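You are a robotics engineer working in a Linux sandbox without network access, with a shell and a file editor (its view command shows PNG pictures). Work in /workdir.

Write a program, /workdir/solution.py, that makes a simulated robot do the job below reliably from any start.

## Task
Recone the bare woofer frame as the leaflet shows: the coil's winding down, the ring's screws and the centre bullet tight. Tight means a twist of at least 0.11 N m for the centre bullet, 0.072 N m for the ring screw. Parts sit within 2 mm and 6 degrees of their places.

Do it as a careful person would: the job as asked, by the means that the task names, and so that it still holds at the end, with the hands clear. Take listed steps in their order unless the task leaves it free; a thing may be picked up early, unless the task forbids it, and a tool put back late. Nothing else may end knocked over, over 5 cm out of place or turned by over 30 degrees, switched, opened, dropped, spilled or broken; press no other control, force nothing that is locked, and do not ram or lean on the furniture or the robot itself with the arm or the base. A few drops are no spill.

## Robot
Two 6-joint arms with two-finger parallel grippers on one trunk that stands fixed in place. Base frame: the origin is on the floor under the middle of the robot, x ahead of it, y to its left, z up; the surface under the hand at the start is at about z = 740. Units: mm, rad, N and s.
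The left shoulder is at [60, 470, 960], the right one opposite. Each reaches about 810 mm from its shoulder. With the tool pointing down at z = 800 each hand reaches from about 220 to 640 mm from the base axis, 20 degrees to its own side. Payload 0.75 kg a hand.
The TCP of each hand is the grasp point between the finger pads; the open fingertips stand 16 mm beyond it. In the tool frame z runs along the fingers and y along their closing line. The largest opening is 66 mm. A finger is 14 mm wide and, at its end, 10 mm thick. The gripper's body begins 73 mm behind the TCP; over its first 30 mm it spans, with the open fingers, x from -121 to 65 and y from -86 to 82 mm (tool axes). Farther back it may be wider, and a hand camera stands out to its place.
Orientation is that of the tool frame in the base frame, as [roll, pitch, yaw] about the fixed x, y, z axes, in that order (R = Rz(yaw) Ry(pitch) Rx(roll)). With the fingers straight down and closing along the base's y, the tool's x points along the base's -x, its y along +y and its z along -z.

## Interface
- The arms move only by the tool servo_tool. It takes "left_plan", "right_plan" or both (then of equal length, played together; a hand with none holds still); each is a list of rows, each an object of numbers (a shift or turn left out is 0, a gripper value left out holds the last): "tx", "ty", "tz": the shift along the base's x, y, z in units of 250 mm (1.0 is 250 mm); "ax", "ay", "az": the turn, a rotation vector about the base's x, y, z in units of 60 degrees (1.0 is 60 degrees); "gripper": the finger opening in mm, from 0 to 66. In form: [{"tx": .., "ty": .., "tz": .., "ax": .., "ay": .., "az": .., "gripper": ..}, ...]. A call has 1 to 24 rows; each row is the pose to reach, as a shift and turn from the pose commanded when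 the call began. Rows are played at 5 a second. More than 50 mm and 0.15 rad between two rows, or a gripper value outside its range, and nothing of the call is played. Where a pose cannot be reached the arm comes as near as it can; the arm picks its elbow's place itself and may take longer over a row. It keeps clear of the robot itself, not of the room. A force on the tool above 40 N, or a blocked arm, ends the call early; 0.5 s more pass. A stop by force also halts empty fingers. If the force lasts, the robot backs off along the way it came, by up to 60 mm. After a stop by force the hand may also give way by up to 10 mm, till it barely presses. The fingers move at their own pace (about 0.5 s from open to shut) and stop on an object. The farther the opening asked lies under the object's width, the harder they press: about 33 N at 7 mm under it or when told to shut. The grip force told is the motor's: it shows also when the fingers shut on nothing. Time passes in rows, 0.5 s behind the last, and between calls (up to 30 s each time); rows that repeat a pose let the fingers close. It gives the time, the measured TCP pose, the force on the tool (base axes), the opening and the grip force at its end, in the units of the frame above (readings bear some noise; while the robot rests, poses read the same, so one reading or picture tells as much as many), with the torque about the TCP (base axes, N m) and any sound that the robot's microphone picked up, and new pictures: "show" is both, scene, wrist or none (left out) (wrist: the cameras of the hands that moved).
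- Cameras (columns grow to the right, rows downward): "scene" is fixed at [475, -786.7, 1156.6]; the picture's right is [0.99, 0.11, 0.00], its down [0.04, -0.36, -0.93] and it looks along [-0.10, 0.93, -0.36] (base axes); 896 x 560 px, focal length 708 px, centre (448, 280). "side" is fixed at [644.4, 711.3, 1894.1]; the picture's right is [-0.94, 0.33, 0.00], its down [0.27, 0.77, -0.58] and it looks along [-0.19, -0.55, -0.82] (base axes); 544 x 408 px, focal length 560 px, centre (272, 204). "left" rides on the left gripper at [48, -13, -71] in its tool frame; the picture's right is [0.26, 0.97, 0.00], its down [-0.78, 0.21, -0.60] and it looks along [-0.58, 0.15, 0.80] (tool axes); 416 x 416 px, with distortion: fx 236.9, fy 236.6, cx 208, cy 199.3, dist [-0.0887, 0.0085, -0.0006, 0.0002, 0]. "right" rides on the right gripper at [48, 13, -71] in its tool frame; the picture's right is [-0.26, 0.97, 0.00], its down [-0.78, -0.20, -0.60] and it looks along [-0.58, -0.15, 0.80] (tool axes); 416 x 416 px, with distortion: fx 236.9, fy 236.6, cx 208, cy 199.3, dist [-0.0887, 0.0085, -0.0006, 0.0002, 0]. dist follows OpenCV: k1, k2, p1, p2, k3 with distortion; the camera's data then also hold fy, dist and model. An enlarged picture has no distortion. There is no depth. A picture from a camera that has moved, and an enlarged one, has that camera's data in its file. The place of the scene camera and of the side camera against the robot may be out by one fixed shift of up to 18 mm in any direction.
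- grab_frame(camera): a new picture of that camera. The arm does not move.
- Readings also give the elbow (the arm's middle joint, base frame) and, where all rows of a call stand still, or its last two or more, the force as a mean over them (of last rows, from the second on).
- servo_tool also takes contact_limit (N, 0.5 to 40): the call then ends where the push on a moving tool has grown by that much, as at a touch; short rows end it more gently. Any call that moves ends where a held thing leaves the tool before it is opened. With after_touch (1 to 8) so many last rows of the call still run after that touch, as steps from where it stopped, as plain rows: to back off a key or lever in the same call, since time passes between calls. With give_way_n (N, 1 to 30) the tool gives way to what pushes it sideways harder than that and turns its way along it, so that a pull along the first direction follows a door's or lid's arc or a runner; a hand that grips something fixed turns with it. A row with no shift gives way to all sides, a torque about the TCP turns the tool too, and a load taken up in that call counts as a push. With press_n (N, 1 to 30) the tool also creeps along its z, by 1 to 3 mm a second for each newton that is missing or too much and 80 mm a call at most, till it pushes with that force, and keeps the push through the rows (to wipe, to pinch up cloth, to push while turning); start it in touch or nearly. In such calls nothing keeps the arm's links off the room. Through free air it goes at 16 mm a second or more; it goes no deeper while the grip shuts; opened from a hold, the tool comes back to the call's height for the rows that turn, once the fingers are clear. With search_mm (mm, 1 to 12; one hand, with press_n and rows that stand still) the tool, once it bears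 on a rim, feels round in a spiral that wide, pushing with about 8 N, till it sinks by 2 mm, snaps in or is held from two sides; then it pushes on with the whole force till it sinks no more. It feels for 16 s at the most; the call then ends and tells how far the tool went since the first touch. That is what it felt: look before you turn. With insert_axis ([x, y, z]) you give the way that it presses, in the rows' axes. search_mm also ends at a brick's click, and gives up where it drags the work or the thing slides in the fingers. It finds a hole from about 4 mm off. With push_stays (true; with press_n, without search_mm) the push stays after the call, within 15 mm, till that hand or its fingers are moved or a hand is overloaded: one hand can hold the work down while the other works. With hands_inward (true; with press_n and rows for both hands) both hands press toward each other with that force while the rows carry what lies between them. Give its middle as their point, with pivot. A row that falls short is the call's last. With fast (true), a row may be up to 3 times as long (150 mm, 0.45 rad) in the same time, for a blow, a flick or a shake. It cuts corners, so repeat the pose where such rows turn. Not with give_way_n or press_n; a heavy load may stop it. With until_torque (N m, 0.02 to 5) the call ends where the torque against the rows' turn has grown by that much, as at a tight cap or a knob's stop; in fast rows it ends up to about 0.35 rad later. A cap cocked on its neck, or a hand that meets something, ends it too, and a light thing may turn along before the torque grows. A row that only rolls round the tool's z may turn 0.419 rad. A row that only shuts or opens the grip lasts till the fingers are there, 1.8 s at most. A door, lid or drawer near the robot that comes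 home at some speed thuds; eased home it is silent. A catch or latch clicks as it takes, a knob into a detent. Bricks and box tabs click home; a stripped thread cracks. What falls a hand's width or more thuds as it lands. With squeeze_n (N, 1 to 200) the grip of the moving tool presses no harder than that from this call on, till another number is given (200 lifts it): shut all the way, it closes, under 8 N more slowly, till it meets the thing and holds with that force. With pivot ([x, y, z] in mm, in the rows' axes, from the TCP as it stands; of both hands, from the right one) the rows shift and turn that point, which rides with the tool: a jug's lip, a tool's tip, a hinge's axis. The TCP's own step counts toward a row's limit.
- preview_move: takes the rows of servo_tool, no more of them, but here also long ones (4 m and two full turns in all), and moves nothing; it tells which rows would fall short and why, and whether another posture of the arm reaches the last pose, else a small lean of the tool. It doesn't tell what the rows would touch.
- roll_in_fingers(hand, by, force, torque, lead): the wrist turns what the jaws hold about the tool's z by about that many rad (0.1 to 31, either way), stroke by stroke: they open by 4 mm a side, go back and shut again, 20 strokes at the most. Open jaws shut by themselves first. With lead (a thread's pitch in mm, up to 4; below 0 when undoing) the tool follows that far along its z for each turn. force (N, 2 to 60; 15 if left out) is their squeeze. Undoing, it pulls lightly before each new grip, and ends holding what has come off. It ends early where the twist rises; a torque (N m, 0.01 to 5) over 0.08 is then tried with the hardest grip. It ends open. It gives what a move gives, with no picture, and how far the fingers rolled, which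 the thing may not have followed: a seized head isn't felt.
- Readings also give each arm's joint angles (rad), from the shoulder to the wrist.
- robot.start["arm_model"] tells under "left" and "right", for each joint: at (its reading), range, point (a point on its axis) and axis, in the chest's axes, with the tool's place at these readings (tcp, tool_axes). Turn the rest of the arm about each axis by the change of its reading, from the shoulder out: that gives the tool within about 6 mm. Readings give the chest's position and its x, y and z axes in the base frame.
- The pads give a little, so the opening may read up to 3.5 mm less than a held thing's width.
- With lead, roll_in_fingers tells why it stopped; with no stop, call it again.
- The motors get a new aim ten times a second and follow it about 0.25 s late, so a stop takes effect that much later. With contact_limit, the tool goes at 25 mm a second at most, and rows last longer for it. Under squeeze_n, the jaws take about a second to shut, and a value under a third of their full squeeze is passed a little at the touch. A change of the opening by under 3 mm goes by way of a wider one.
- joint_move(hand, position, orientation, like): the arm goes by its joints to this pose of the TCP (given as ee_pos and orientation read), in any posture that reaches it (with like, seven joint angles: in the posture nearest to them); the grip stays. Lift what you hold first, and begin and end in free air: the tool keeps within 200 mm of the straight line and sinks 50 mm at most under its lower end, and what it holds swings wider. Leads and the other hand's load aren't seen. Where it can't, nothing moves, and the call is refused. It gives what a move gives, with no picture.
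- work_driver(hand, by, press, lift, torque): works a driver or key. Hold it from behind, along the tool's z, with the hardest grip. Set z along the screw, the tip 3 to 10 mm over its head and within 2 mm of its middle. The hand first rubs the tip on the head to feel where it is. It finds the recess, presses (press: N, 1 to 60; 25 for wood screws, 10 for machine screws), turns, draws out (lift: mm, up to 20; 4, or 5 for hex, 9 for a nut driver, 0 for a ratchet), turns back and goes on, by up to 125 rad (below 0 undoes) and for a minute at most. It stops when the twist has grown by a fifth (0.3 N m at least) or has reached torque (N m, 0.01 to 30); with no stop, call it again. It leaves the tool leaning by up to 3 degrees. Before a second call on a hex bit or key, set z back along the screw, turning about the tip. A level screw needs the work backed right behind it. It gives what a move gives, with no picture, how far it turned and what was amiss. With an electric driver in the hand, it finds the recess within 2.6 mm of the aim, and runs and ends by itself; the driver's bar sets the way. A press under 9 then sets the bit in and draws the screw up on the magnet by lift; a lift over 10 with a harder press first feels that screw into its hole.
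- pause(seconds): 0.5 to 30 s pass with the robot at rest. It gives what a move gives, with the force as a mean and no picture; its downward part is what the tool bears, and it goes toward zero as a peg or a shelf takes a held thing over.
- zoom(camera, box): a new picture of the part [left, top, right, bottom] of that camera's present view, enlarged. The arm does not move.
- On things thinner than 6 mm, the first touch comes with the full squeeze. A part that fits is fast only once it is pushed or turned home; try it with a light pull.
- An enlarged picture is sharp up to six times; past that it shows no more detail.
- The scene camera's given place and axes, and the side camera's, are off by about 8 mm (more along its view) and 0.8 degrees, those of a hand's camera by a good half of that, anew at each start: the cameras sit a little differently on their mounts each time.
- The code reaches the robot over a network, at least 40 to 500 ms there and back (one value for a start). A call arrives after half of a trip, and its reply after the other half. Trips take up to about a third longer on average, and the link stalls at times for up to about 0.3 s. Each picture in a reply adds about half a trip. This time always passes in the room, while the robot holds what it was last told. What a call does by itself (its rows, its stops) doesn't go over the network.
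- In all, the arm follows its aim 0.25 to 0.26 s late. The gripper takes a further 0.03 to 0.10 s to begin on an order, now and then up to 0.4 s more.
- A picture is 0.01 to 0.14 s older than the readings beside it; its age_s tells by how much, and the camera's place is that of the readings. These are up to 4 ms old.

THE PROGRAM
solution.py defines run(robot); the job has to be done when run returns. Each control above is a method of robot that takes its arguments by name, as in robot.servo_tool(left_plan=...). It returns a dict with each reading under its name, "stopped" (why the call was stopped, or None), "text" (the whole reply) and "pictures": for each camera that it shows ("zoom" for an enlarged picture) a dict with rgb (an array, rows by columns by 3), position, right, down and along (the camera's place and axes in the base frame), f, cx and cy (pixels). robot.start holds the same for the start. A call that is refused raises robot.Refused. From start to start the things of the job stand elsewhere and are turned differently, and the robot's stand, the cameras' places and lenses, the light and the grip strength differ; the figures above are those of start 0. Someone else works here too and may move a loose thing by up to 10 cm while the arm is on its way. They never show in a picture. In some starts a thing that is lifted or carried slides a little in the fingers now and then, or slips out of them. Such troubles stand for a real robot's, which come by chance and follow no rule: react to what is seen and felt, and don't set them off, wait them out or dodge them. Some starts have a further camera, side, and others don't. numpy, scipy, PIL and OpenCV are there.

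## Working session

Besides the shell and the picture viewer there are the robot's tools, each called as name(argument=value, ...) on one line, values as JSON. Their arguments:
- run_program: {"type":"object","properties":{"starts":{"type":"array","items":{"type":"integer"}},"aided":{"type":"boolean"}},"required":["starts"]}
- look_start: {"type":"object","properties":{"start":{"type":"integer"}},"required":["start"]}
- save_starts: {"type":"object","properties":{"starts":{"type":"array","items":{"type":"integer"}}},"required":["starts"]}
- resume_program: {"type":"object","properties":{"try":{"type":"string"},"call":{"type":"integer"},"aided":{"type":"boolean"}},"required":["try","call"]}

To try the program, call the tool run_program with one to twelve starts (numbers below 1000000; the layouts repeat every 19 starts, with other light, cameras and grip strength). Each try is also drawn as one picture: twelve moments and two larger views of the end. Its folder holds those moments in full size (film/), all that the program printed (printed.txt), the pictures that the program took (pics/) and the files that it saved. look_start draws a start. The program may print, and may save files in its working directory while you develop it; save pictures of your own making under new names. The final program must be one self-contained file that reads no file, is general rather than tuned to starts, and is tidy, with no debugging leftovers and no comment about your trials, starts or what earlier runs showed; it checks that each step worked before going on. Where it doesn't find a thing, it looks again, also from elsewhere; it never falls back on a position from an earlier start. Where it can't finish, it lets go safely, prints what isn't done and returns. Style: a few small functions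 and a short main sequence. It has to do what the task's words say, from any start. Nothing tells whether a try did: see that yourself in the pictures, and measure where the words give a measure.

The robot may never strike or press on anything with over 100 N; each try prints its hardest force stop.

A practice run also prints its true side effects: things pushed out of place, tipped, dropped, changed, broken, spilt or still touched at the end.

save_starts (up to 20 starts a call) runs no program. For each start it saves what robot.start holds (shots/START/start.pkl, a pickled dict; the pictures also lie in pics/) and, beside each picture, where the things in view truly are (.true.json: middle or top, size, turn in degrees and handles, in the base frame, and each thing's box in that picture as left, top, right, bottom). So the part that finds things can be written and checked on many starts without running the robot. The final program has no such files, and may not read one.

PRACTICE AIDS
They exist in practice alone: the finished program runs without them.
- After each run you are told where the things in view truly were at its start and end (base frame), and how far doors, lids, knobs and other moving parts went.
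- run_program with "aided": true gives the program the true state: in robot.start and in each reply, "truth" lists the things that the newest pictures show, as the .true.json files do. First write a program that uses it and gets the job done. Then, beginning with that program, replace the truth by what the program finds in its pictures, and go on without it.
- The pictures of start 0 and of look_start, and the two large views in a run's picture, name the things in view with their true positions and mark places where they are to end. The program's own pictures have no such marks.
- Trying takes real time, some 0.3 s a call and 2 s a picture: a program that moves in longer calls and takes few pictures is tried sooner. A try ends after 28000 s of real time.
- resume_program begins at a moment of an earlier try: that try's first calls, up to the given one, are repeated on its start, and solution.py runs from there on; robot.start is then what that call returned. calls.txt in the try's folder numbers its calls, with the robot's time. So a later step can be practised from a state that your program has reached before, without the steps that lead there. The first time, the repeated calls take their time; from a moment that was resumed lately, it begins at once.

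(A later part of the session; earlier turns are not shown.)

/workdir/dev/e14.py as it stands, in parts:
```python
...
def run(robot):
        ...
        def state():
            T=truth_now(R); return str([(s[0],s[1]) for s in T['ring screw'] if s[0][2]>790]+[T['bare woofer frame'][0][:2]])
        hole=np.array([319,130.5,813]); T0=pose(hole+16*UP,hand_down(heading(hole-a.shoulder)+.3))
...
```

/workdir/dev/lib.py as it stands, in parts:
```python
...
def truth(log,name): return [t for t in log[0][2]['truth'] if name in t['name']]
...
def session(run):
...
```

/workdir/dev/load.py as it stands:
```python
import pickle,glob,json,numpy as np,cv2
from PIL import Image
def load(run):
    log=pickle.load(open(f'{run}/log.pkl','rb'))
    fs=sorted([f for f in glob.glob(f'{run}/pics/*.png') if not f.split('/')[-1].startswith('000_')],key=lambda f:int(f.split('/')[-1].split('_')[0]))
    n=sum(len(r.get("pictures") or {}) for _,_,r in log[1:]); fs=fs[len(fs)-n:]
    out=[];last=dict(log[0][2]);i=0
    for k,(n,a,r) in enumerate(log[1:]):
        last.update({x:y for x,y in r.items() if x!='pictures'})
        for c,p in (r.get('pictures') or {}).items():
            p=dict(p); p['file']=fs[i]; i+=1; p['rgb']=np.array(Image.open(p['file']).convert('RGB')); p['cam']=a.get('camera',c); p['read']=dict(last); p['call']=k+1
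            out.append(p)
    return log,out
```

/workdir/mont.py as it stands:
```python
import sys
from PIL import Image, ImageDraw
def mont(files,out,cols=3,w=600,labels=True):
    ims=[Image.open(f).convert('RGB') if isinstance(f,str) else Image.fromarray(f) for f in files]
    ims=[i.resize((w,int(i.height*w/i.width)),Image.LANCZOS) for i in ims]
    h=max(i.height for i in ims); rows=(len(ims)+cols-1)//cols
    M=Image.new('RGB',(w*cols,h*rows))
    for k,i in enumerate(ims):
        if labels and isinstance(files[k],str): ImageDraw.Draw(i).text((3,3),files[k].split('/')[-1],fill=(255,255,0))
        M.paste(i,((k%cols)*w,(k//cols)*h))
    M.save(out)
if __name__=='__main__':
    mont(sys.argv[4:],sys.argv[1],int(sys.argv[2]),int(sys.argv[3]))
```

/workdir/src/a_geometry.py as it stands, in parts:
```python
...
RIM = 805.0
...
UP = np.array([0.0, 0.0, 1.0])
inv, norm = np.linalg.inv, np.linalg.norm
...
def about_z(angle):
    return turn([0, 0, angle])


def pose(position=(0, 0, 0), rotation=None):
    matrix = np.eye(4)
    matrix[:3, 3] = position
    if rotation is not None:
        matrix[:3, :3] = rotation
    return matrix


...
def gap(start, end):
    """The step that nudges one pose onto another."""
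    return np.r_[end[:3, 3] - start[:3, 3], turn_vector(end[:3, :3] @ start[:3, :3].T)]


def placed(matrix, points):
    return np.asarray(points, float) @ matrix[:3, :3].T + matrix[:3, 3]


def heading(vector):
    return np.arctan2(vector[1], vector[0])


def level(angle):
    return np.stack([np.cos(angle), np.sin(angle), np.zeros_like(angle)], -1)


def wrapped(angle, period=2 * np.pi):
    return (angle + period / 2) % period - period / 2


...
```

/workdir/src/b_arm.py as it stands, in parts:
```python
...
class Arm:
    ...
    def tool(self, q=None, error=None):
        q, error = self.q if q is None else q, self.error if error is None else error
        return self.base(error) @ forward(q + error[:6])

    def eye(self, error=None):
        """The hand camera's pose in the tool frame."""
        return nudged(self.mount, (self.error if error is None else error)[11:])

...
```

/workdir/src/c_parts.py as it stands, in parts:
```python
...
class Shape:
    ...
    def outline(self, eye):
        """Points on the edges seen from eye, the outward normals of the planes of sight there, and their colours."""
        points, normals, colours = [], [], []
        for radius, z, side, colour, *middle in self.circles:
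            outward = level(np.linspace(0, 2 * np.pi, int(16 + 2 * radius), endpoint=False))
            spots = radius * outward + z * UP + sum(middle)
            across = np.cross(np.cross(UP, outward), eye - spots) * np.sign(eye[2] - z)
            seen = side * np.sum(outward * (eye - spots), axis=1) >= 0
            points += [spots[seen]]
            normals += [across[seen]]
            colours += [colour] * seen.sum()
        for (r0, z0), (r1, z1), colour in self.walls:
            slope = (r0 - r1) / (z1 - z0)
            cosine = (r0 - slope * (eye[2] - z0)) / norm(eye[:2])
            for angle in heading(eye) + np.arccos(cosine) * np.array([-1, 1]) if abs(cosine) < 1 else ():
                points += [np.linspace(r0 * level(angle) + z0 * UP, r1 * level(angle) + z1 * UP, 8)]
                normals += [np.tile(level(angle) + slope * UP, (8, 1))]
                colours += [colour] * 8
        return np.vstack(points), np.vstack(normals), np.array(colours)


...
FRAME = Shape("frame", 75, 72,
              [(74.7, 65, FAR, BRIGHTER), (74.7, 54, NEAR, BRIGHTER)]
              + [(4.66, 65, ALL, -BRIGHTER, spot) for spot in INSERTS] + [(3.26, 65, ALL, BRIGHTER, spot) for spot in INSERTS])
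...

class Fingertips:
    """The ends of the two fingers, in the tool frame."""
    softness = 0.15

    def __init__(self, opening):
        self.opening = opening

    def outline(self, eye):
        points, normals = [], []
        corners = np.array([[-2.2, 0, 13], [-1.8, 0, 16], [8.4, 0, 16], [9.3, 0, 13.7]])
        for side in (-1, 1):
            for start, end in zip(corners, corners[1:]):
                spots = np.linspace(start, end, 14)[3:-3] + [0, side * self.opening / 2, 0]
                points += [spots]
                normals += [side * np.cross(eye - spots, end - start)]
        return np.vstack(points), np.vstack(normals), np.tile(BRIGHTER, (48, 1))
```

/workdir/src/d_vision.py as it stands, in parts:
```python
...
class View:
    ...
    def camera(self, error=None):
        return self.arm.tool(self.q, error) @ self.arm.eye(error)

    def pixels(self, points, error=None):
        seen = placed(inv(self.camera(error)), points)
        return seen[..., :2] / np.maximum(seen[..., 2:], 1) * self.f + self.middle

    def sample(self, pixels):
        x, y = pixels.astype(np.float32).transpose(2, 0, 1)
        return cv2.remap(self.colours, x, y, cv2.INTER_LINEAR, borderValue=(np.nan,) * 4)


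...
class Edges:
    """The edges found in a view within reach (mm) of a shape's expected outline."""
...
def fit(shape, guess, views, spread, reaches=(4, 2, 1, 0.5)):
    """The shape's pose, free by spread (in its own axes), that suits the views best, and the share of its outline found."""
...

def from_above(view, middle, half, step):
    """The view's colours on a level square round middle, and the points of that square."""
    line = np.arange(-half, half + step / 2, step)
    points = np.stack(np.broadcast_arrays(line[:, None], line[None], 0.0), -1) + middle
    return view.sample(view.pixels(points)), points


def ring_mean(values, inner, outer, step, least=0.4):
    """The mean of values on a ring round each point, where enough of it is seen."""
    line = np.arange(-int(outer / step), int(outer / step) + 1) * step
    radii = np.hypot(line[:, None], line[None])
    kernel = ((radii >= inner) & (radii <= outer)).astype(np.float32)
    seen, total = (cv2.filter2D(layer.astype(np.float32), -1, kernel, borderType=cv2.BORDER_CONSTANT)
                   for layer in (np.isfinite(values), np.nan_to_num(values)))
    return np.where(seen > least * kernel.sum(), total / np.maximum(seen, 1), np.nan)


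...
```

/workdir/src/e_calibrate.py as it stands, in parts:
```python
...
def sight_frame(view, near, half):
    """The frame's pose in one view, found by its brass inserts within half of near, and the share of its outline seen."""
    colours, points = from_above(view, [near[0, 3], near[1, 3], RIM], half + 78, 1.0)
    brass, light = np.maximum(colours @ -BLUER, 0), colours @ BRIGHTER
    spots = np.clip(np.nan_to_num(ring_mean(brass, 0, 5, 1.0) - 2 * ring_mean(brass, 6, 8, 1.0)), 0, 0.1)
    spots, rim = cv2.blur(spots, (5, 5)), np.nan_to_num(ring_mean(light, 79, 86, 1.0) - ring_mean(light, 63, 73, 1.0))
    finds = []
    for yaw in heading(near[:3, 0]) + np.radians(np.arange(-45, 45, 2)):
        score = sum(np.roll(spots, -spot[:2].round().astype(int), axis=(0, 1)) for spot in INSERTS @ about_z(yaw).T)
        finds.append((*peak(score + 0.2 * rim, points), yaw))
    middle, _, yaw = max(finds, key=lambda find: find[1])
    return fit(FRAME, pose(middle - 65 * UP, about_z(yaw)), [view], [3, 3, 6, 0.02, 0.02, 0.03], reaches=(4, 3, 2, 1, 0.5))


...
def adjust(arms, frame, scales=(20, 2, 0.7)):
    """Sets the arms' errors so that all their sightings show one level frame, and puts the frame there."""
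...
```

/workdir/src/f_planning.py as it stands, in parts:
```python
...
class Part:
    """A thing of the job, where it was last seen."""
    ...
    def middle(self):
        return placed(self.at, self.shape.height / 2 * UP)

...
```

View /workdir/v/a.png

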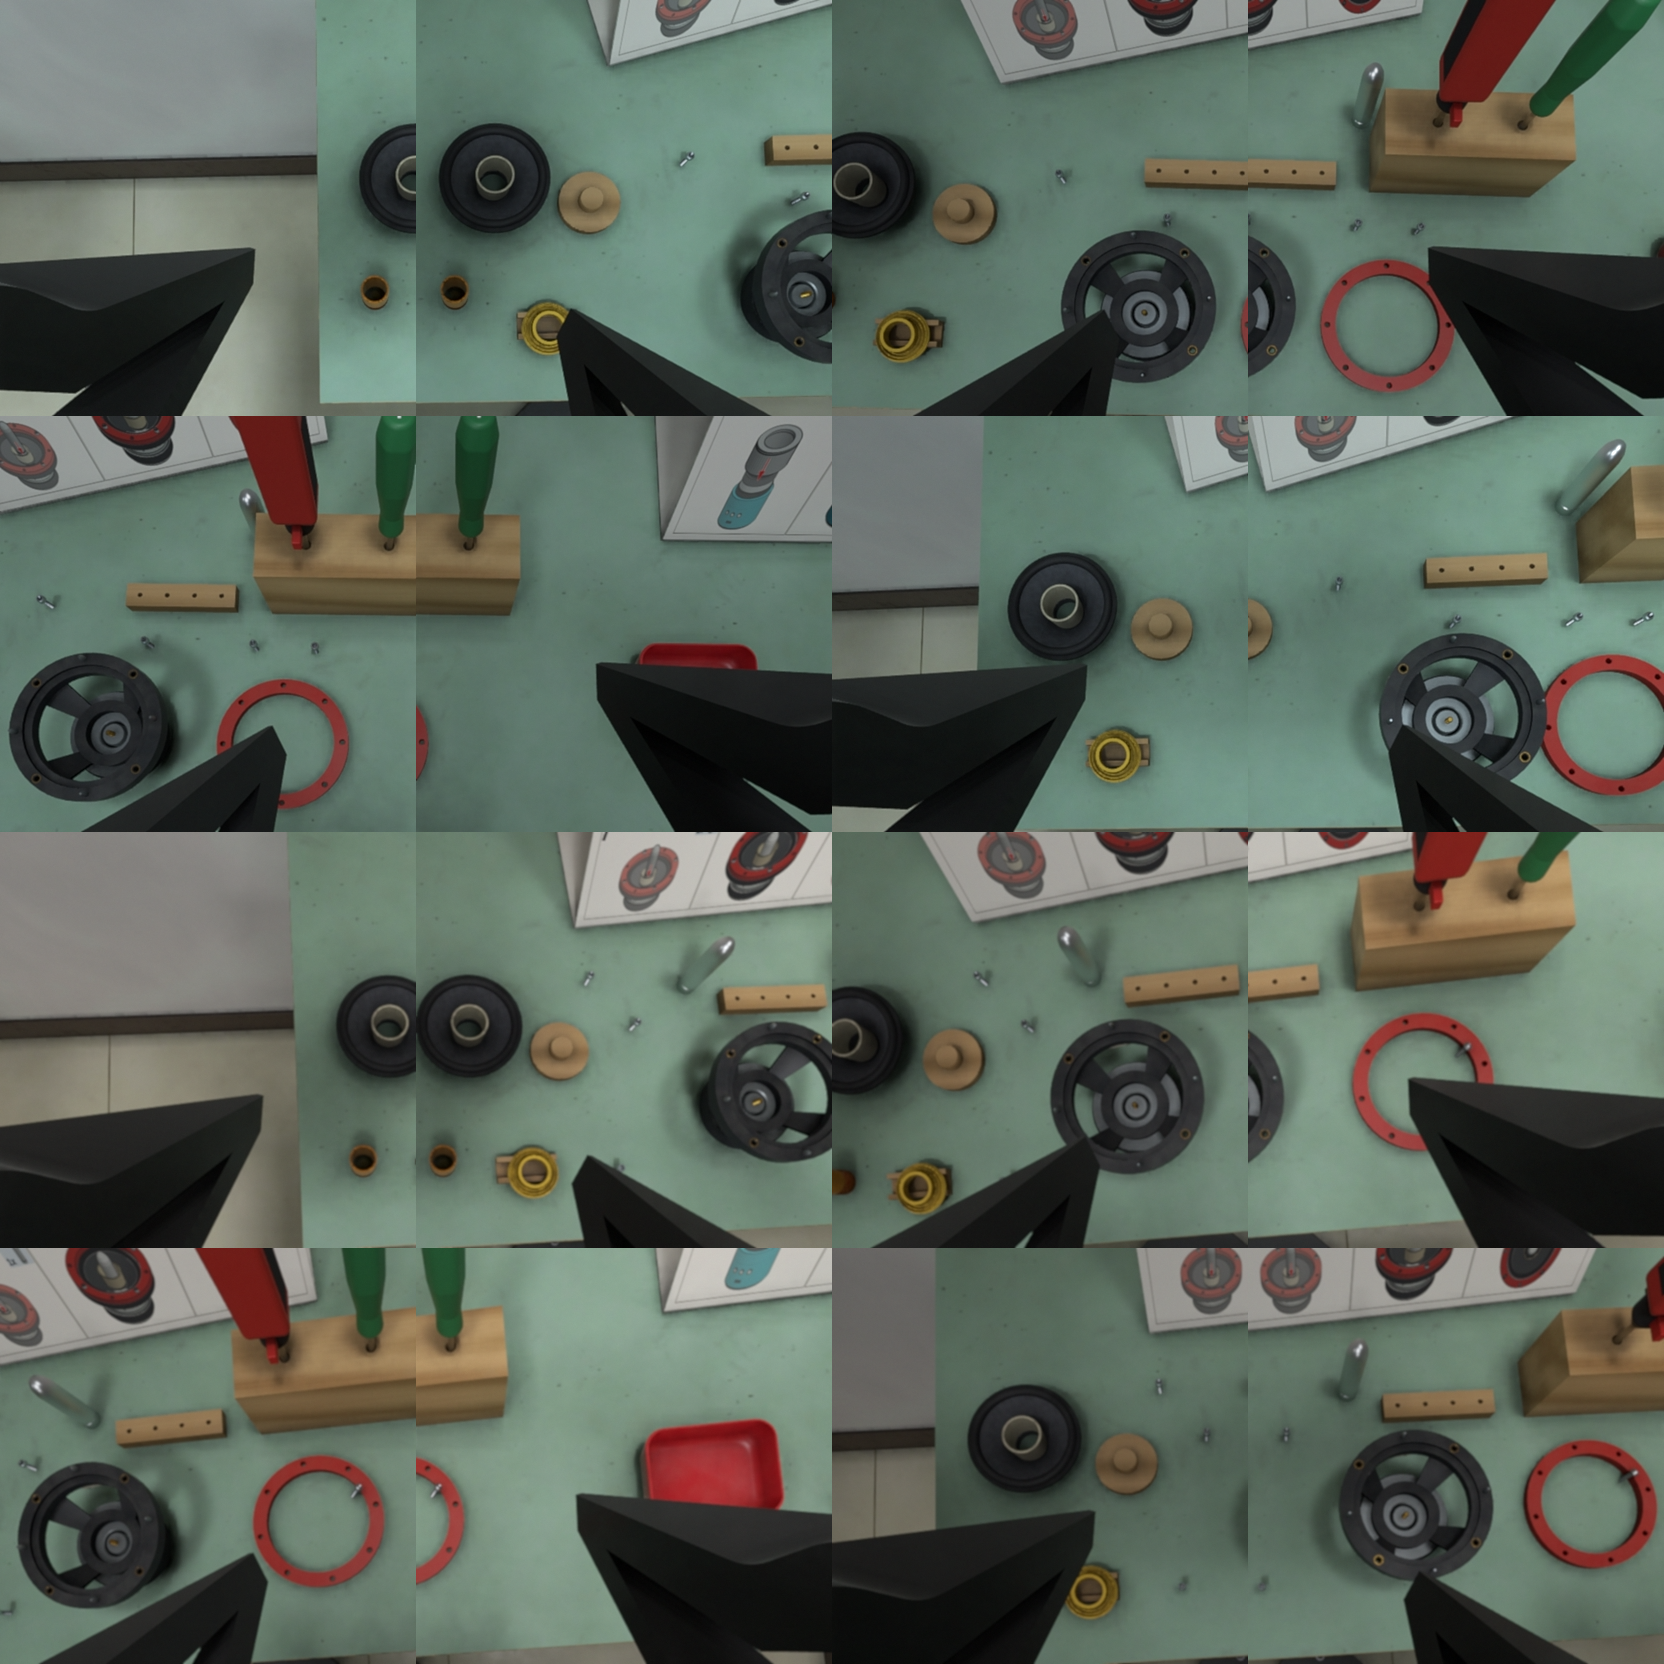

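```bash
cd /workdir && cat > dev/q19.py <<'E'
exec(open('/workdir/dev/lib.py').read())
import time
for s in sys.argv[1:]:
    log,arms,F,V,tags=session('runs/024_start'+s); A=list(arms.values()); frame=Part(FRAME,F); T=truth(log,'woofer')[0]
    S=[]
    for t,c,at in tags:
        if 'frame' in t and float(t.split()[-1])>.6:
            v=V[c]; a,q=fit(FRAME,F,[v],[3,3,6,.02,.02,.03],(3,2,1,.5)); S.append((t.split()[0],v,Edges(v,FRAME,a,.5)))
    tips=[V[c] for t,c,at in tags if t=='tips']
    def cal(sel,tip):
        for a in A: a.sightings=[e for i,(k,v,e) in enumerate(S) if v.arm is a and sel(i,k)]
        adjust(A,frame)
        if tip:
            base=[list(a.sightings) for a in A]
            for reach in(2,.7):
                for a,b in zip(A,base):
                    a.sightings=list(b)
                    for v in tips:
                        if v.arm is a:
                            v.colours=np.dstack([(l:=np.log(cv2.GaussianBlur(v.rgb.astype(np.float32),(0,0),.7)+10)),l.std(axis=2)]).astype(np.float32)
                            a.sightings.append(Edges(v,Fingertips(v.opening),v.tool(),reach))
                adjust(A,frame,(2,.7))
    def test(sel):
        out=[]
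        for a in A:
            G=np.array([np.r_[gap(frame.at,fit(FRAME,frame.at,[v],[3,3,0,0,0,.02],(2,1,.5))[0])[[0,1]],gap(frame.at,fit(FRAME,frame.at,[v],[3,3,3,0,0,.02],(2,1,.5))[0])[2]] for i,(k,v,e) in enumerate(S) if v.arm is a and sel(i,k)]).reshape(-1,3)
            if len(G): out.append(f'xy {np.sqrt((G[:,:2]**2).sum(1).mean()):.2f}/{norm(G[:,:2],axis=1).max():.2f} z {G[:,2].mean():+.2f} ez {a.error[13]:+.1f}')
        return ' | '.join(out)
    t=time.time(); cal(lambda i,k:k!='low',0); print(s,'high    ',test(lambda i,k:k=='low'))
    cal(lambda i,k:k!='low',1); print(s,'high+tip',test(lambda i,k:k=='low'))
    cal(lambda i,k:k!='low' or i%2,0); print(s,'half    ',test(lambda i,k:k=='low' and not i%2))
    cal(lambda i,k:k!='low' or i%2,1); print(s,'half+tip',test(lambda i,k:k=='low' and not i%2),'frame',frame.at[:2,3]-T['centre'][:2],round(wrapped(np.degrees(heading(frame.at[:3,0]))-T['yaw']-45,90),1))
E
(python3 dev/q19.py 1 2 3 4 5 > /tmp/a.txt &  python3 dev/q19.py 6 8 11 14 15 > /tmp/b.txt; wait); cat /tmp/a.txt /tmp/b.txt
```

```text
1 high     xy 0.26/0.39 z +0.05 ez +0.2 | xy 0.99/1.25 z -0.17 ez -8.2
1 high+tip xy 0.62/0.81 z +0.01 ez -0.6 | xy 0.26/0.42 z -0.28 ez -9.3
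1 half     xy 0.18/0.26 z +0.05 ez +0.3 | xy 0.24/0.31 z +0.12 ez -9.4
1 half+tip xy 0.17/0.27 z +0.02 ez +0.3 | xy 0.26/0.34 z +0.13 ez -9.3 frame [-4.48  1.08] 0.1
2 high     xy 0.43/0.73 z -0.21 ez +3.1 | xy 0.72/1.28 z -0.27 ez -5.0
2 high+tip xy 0.54/0.81 z -0.12 ez +2.8 | xy 0.70/1.04 z -0.38 ez -4.1
2 half     xy 0.30/0.42 z -0.20 ez +2.9 | xy 0.62/0.81 z -0.03 ez -5.4
2 half+tip xy 0.32/0.56 z -0.18 ez +3.0 | xy 0.57/0.74 z +0.00 ez -4.9 frame [-0.15  5.73] 0.7
3 high     xy 0.35/0.55 z -0.19 ez -0.4 | xy 0.45/0.66 z -0.14 ez -3.3
3 high+tip xy 0.56/0.94 z -0.24 ez +0.2 | xy 0.33/0.48 z -0.27 ez -2.9
3 half     xy 0.44/0.77 z -0.09 ez -0.2 | xy 0.25/0.37 z -0.02 ez -3.2
3 half+tip xy 0.53/0.93 z -0.02 ez +0.0 | xy 0.28/0.43 z +0.02 ez -3.0 frame [ 2.34 -4.14] -0.7
4 high     xy 0.89/1.24 z -0.36 ez +0.9 | xy 0.31/0.45 z -0.31 ez -0.8
4 high+tip xy 0.52/0.79 z +0.02 ez -0.7 | xy 0.47/0.60 z -0.24 ez -0.9
4 half     xy 0.45/0.58 z +0.01 ez +0.1 | xy 0.30/0.46 z -0.11 ez -0.7
4 half+tip xy 0.46/0.56 z -0.01 ez -0.3 | xy 0.30/0.40 z -0.00 ez -0.7 frame [ 1.92 -4.13] -0.5
5 high     xy 0.41/0.64 z -0.22 ez -5.1 | xy 0.48/0.82 z -0.09 ez -1.1
5 high+tip xy 0.53/1.04 z -0.18 ez -5.7 | xy 0.41/0.56 z -0.11 ez -1.4
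5 half     xy 0.36/0.52 z -0.05 ez -5.1 | xy 0.30/0.41 z -0.22 ez -1.1
5 half+tip xy 0.37/0.57 z -0.05 ez -5.1 | xy 0.28/0.41 z -0.23 ez -1.2 frame [4.2  4.66] 0.4
6 high     xy 0.28/0.38 z -0.03 ez -2.0 | xy 0.39/0.64 z -0.09 ez -2.2
6 high+tip xy 0.29/0.47 z -0.17 ez -2.0 | xy 0.31/0.58 z -0.03 ez -2.4
6 half     xy 0.20/0.26 z +0.06 ez -2.2 | xy 0.27/0.39 z -0.00 ez -2.5
6 half+tip xy 0.22/0.30 z +0.04 ez -2.3 | xy 0.31/0.45 z +0.01 ez -2.5 frame [-1.68 -0.97] -0.1
8 high     xy 0.58/0.99 z -0.01 ez +1.7 | xy 0.98/1.34 z +0.19 ez -1.5
8 high+tip xy 0.52/0.78 z +0.11 ez +1.1 | xy 0.55/0.99 z +0.50 ez -1.6
8 half     xy 0.31/0.46 z +0.02 ez +1.9 | xy 0.40/0.60 z -0.22 ez -1.2
8 half+tip xy 0.26/0.40 z +0.03 ez +1.8 | xy 0.40/0.60 z -0.29 ez -1.5 frame [ 0.46 -0.4 ] -0.1
11 high     xy 0.34/0.58 z +0.03 ez +4.6 | xy 0.42/0.73 z -0.11 ez +4.4
11 high+tip xy 0.34/0.51 z +0.27 ez +4.0 | xy 0.38/0.60 z -0.01 ez +4.0
11 half     xy 0.22/0.34 z -0.12 ez +4.3 | xy 0.29/0.39 z +0.10 ez +4.2
11 half+tip xy 0.24/0.29 z -0.09 ez +4.4 | xy 0.31/0.43 z +0.16 ez +4.0 frame [-1.78  0.19] -0.1
14 high     xy 0.84/1.14 z -0.11 ez +7.0 | xy 0.37/0.58 z -0.13 ez -4.3
14 high+tip xy 0.91/1.21 z +0.00 ez +6.8 | xy 0.31/0.54 z -0.07 ez -4.3
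14 half     xy 0.58/0.68 z -0.27 ez +7.1 | xy 0.24/0.30 z -0.17 ez -4.8
14 half+tip xy 0.61/0.70 z -0.19 ez +7.0 | xy 0.18/0.24 z -0.13 ez -4.6 frame [ 6.79 -3.9 ] -0.2
15 high     xy 0.67/0.88 z -0.24 ez +7.8 | xy 0.51/0.75 z +0.11 ez +1.0
15 high+tip xy 0.56/0.80 z +0.18 ez +5.8 | xy 0.65/1.09 z -0.20 ez +1.5
15 half     xy 0.20/0.25 z +0.12 ez +6.6 | xy 0.29/0.47 z +0.05 ez +0.8
15 half+tip xy 0.32/0.46 z +0.11 ez +6.3 | xy 0.35/0.59 z +0.06 ez +0.6 frame [ 0.94 -0.74] 0.0
```

```bash
cd /workdir
cat > dev/q20.py <<'E'
exec(open('/workdir/dev/lib.py').read())
def chroma(c): return np.stack([c[...,1]-c[...,0],c[...,2]-(c[...,0]+c[...,1])/2,c[...,:3].mean(-1)],-1)
DATA={}
for s in '0 1 2 3 4 5 6 8 11 14 15 17'.split():
    log,arms,F,V,tags=session('runs/024_start'+s); T=truth(log,'woofer')[0]
    W=F@inv(pose(T['centre'][:2]+[740],about_z(heading(F[:3,0])+wrapped(np.radians(T['yaw']+45)-heading(F[:3,0]),np.pi/2))))
    views=[V[c] for t,c,at in tags if t=='station']
    for n in('left','right'):
        vs=[v for v in views if v.arm.name==n]
        def col(P): 
            c=np.vstack([chroma(v.sample(v.pixels(P)[None]))[0] for v in vs]); return np.nanmedian(c,0)
        g=np.random.default_rng(0).uniform([300,-300,740],[600,300,740],(3000,3)); b=col(g); o=f'{s:2} {n[0]} bench {b} '
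        for nm,r,z in(('clamp',63,4),('spider',24,-2),('coil',13.3,20),('cone',45,3),('cone',19.7,14),('woofer',70,29),('ring screw',2,8),('bullet',4,33)):
            t=[t for t in log[0][2]['truth'] if nm in t['name']][0]; P=placed(W,t['centre']+r*level(np.linspace(0,6.28,60))+z*UP)
            o+=f' {nm[:4]}'+str(col(P)-b).replace(' ','')
        print(o)
E
python3 dev/q20.py 2>/dev/null | sed 's/\([0-9]\)\(0\.\)/\1 \2/g' | cut -c1-250
```

```text
0  l bench [0.24 0.02 4.81]  clam[-1.1-0.5-0.33] spid[-0.38-0.96-0.47] coil[-0.45-0.6-0.51] cone[-0.16 0.08-0.94] cone[-0.21-0.12-0.48] woof[-0.17 0.04-0.7] ring[-0.1 0.05-0.16] bull[-0.17 0.01 0.22]
0  r bench [0.21 0.01 4.69]  clam[-0.98-0.42-0.3] spid[-0.38-0.97-0.52] coil[nannannan] cone[-0.16 0.07-1.02] cone[-0.2-0.1-0.6] woof[-0.16 0.05-0.7] ring[-0.08 0.05-0.19] bull[-0.16 0.02 0.09]
1  l bench [ 0.15 -0.07  4.84]  clam[-1.1-0.52-0.32] spid[-0.37-0.94-0.54] coil[-0.41-0.54-0.38] cone[-0.15 0.09-0.84] cone[-0.19-0.08-0.08] woof[-0.16 0.05-0.66] ring[-0.07 0.05-0.18] bull[-0.16-0.-0.1]
1  r bench [ 0.14 -0.07  4.79]  clam[-1.-0.45-0.27] spid[-0.37-1.06-0.76] coil[-0.38-0.49-0.48] cone[nannannan] cone[nannannan] woof[-0.15 0.06-0.77] ring[-0.08 0.07-0.13] bull[-0.14 0.02-0.06]
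2  l bench [ 0.19 -0.02  4.74]  clam[-1.08-0.5-0.21] spid[-0.37-0.98-0.51] coil[-0.44-0.61-0.29] cone[-0.15 0.09-0.83] cone[-0.19-0.07-0.53] woof[-0.15 0.05-0.67] ring[nannannan] bull[-0.14 0.03 0.06]
2  r bench [ 0.13 -0.08  4.79]  clam[-1.05-0.48-0.32] spid[-0.38-1.-0.67] coil[-0.45-0.6-0.38] cone[-0.15 0.05-1.5] cone[-0.19-0.1-0.9] woof[-0.16 0.06-0.74] ring[-0.11 0.08 0.14] bull[-0.14 0.05 0.]
3  l bench [ 0.16 -0.04  4.67]  clam[-1.12-0.53-0.35] spid[-0.38-0.96-0.37] coil[-0.46-0.59-0.38] cone[-0.16 0.09-0.83] cone[-0.2-0.1-0.08] woof[-0.16 0.05-0.65] ring[-0.08 0.06-0.01] bull[-0.15 0.04 0.3]
3  r bench [ 0.16 -0.04  4.74]  clam[-1.02-0.46-0.29] spid[-0.37-0.97-0.47] coil[nannannan] cone[-0.16 0.07-1.14] cone[-0.21-0.11-0.27] woof[-0.16 0.05-0.73] ring[-0.09 0.06-0.22] bull[-0.15 0.05 0.19]
4  l bench [0.19 0.03 4.67]  clam[-1.11-0.52-0.28] spid[-0.37-0.92-0.58] coil[-0.38-0.49-0.44] cone[-0.16 0.07-1.03] cone[-0.2-0.09-0.37] woof[-0.16 0.05-0.71] ring[-0.06 0.05-0.19] bull[-0.16 0.01 0.05]
4  r bench [0.19 0.05 5.02]  clam[-1.06-0.5-0.37] spid[-0.36-0.91-0.57] coil[-0.39-0.51-0.28] cone[-0.16 0.07-1.03] cone[-0.2-0.09-0.35] woof[-0.15 0.05-0.75] ring[-0.07 0.05-0.19] bull[-0.15 0.01-0.04]
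5  l bench [0.19 0.05 4.69]  clam[-1.09-0.51-0.26] spid[-0.37-0.95-0.43] coil[-0.48-0.74-0.35] cone[-0.14 0.09-0.71] cone[-0.2-0.1 0.07] woof[-0.15 0.05-0.63] ring[-0.08 0.07-0.28] bull[-0.15 0.02 0.15]
5  r bench [0.17 0.02 4.92]  clam[-1.01-0.46-0.29] spid[-0.36-0.98-0.55] coil[-0.48-0.76-0.42] cone[-0.14 0.09-0.95] cone[-0.19-0.1-0.07] woof[-0.15 0.05-0.77] ring[-0.09 0.07-0.04] bull[-0.15 0.03-0.09]
6  l bench [ 0.15 -0.06  4.73]  clam[-1.12-0.53-0.42] spid[-0.38-0.96-0.44] coil[-0.48-0.66-0.28] cone[-0.16 0.09-0.72] cone[-0.2-0.1-0.01] woof[-0.17 0.05-0.71] ring[-0.13 0.05-0.07] bull[-0.16 0.03 0.14]
6  r bench [ 0.2  -0.01  4.69]  clam[-1.03-0.45-0.33] spid[-0.38-1.04-0.52] coil[-0.46-0.64-0.26] cone[-0.16 0.08-0.82] cone[-0.2-0.09 0.1] woof[-0.16 0.05-0.69] ring[-0.07 0.07-0.25] bull[-0.16 0.03 0.08]
8  l bench [ 0.16 -0.04  4.84]  clam[-1.11-0.53-0.46] spid[-0.38-0.96-0.51] coil[-0.45-0.68-0.26] cone[-0.15 0.08-0.79] cone[-0.19-0.08-0.12] woof[-0.15 0.05-0.73] ring[-0.09 0.09 0.05] bull[-0.15 0.03 0.11]
8  r bench [0.19 0.   4.74]  clam[-1.02-0.46-0.33] spid[-0.37-0.98-0.32] coil[-0.39-0.5-0.27] cone[-0.15 0.07-0.91] cone[-0.2-0.1-0.25] woof[-0.15 0.05-0.66] ring[-0.05 0.06-0.15] bull[-0.16 0.02 0.08]
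11 l bench [ 0.15 -0.06  4.68]  clam[-1.07-0.5-0.32] spid[-0.38-0.96-0.43] coil[-0.49-0.73-0.39] cone[-0.15 0.09-0.82] cone[-0.2-0.1-0.22] woof[-0.16 0.05-0.62] ring[-0.09 0.05-0.22] bull[-0.15 0.02 0.05]
11 r bench [ 0.15 -0.1   4.82]  clam[-0.98-0.42-0.28] spid[-0.38-1.03-0.45] coil[-0.52-0.84-0.43] cone[-0.16 0.07-1.28] cone[nannannan] woof[-0.15 0.05-0.68] ring[-0.11 0.07 0.08] bull[-0.15 0.03 0.03]
14 l bench [ 0.19 -0.02  4.77]  clam[-1.1-0.51-0.31] spid[-0.38-0.96-0.41] coil[-0.45-0.62-0.26] cone[-0.16 0.08-0.82] cone[-0.21-0.1-0.13] woof[-0.16 0.05-0.66] ring[-0.07 0.05-0.1] bull[-0.17 0.02 0.17]
14 r bench [0.22 0.02 4.8 ]  clam[-1.01-0.44-0.29] spid[-0.38-1.01-0.49] coil[-0.47-0.7-0.43] cone[-0.16 0.07-1.17] cone[-0.2-0.1-0.51] woof[-0.16 0.05-0.67] ring[-0.1 0.07 0.08] bull[-0.16 0.02 0.06]
15 l bench [ 0.12 -0.09  4.75]  clam[-1.09-0.51-0.31] spid[-0.37-0.95-0.56] coil[-0.46-0.62-0.4] cone[-0.15 0.09-0.82] cone[-0.19-0.08-0.03] woof[-0.16 0.06-0.7] ring[-0.09 0.07-0.14] bull[-0.14 0.03 0.03]
15 r bench [ 0.13 -0.09  4.87]  clam[-1.03-0.46-0.35] spid[-0.47-1.02-0.53] coil[-0.49-0.92-0.56] cone[nannannan] cone[nannannan] woof[-0.15 0.06-0.78] ring[-0.09 0.07-0.18] bull[-0.14 0.03-0.09]
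17 l bench [ 0.12 -0.14  4.71]  clam[-1.11-0.54-0.34] spid[-0.38-0.98-0.39] coil[-0.42-0.57-0.23] cone[-0.15 0.09-0.76] cone[-0.19-0.07-0.36] woof[-0.16 0.05-0.7] ring[-0.1 0.07 0.01] bull[-0.16 0.04 0.12]
17 r bench [ 0.12 -0.12  4.82]  clam[-1.05-0.47-0.36] spid[-0.38-0.95-0.55] coil[-0.44-0.65-0.36] cone[-0.16 0.08-1.1] cone[-0.19-0.04-0.72] woof[-0.16 0.05-0.74] ring[-0.1 0.07-0.3] bull[-0.15 0.02-0.03]
```

```bash
cd /workdir && python3 - <<'E'
s=open('src/c_parts.py').read()
s=s[:s.index('\n\nclass Fingertips')]
s=s.replace('''            seen = side * np.sum(outward * (eye - spots), axis=1) >= 0''','''            seen = side * np.sum(outward * (eye - spots), axis=1) * (eye[2] - z) >= 0''')
open('src/c_parts.py','w').write(s)
s=open('src/d_vision.py').read()
a=s.index('def from_above'); b=s.index('def ring_mean')
s=s[:a]+'''def level_grid(middle, half, step):
    """Points on a level rectangle round middle."""
    xs, ys = (np.arange(-int(size / step), int(size / step) + 1) * step for size in half * np.ones(2))
    return np.stack(np.broadcast_arrays(xs[:, None], ys[None], 0.0), -1) + middle


def from_above(view, values, grid):
    """Values given for a view's pixels, laid out on a level grid."""
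    axes = np.array([grid[0, 1] - grid[0, 0], grid[1, 0] - grid[0, 0], grid[0, 0] - view.camera()[:3, 3]]).T
    lens = np.array([[view.f, 0, view.middle[0]], [0, view.f, view.middle[1]], [0, 0, 1]])
    return cv2.warpPerspective(values.astype(np.float32), lens @ view.camera()[:3, :3].T @ axes, grid.shape[1::-1],
                               flags=cv2.INTER_LINEAR | cv2.WARP_INVERSE_MAP, borderValue=(np.nan,) * 4)


'''+s[b:]
open('src/d_vision.py','w').write(s)
s=open('src/e_calibrate.py').read()
s=s.replace('''    colours, points = from_above(view, [near[0, 3], near[1, 3], RIM], half + 78, 1.0)
''','''    points = level_grid([near[0, 3], near[1, 3], RIM], half + 78, 1.0)
    colours = from_above(view, view.colours, points)
''')
open('src/e_calibrate.py','w').write(s)
E
cat > dev/sv.py <<'E'
exec(open('/workdir/dev/lib.py').read())
import os,time
def dataset(s,run='024'):
    f=f'/tmp/sv_{run}_{s}.pkl'
    log,arms,F,V,tags=session(f'/workdir/runs/{run}_start{s}'); T=truth(log,'woofer')[0]
    W=F@inv(pose(T['centre'][:2]+[740],about_z(heading(F[:3,0])+wrapped(np.radians(T['yaw']+45)-heading(F[:3,0]),np.pi/2))))
    TT=[dict(t,c=placed(W,t['centre'])) for t in log[0][2]['truth']]
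    return arms,F,[V[c] for t,c,at in tags if t=='station'],TT
E
cat > dev/q21.py <<'E'
exec(open('/workdir/dev/sv.py').read())
ims=[]
for s in sys.argv[1:]:
    arms,F,views,TT=dataset(s)
    for z in(750,796):
        g=level_grid([460,-30,z],[240,500],1.5); S=np.array([from_above(v,np.where(np.isnan(v.colours[...,:3]),np.nan,v.rgb),g) for v in views])
        ims.append(np.nan_to_num(np.nanmean(S,0))[::-1,::-1].astype(np.uint8))
    t=[t for t in TT if t['name'].startswith('electric')][0]['c']
    def chroma(c): return np.stack([c[...,1]-c[...,0],c[...,2]-(c[...,0]+c[...,1])/2,c[...,:3].mean(-1)],-1)
    v=views[4]
    col=lambda P:np.nanmedian(chroma(v.sample(v.pixels(np.array(P))[None]))[0],0)
    b=col(np.random.default_rng(0).uniform([300,-300,740],[600,0,740],(3000,3)))
    print(col([[t[0]-20,t[1]-40,796]])-b,col([[t[0]-30,t[1]-40,770]])-b,col([[t[0],t[1]-86,840]])-b,col([[680,-50,760]])-b)
mont(ims,'v/a.png',2,900)
E
python3 dev/q21.py 0 3 14 2>/dev/null
```

```text
[-0.4  -0.47 -0.04] [-0.32 -0.39 -0.23] [ 0.52 -0.09 -0.7 ] [-0.17 -0.    0.35]
[-0.4  -0.46 -0.01] [-0.35 -0.41 -0.2 ] [ 0.51 -0.1  -0.64] [-0.5  -0.14 -0.74]
[-0.41 -0.47 -0.07] [-0.33 -0.39 -0.19] [ 0.5  -0.1  -0.74] [-0.16  0.05 -0.7 ]
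```

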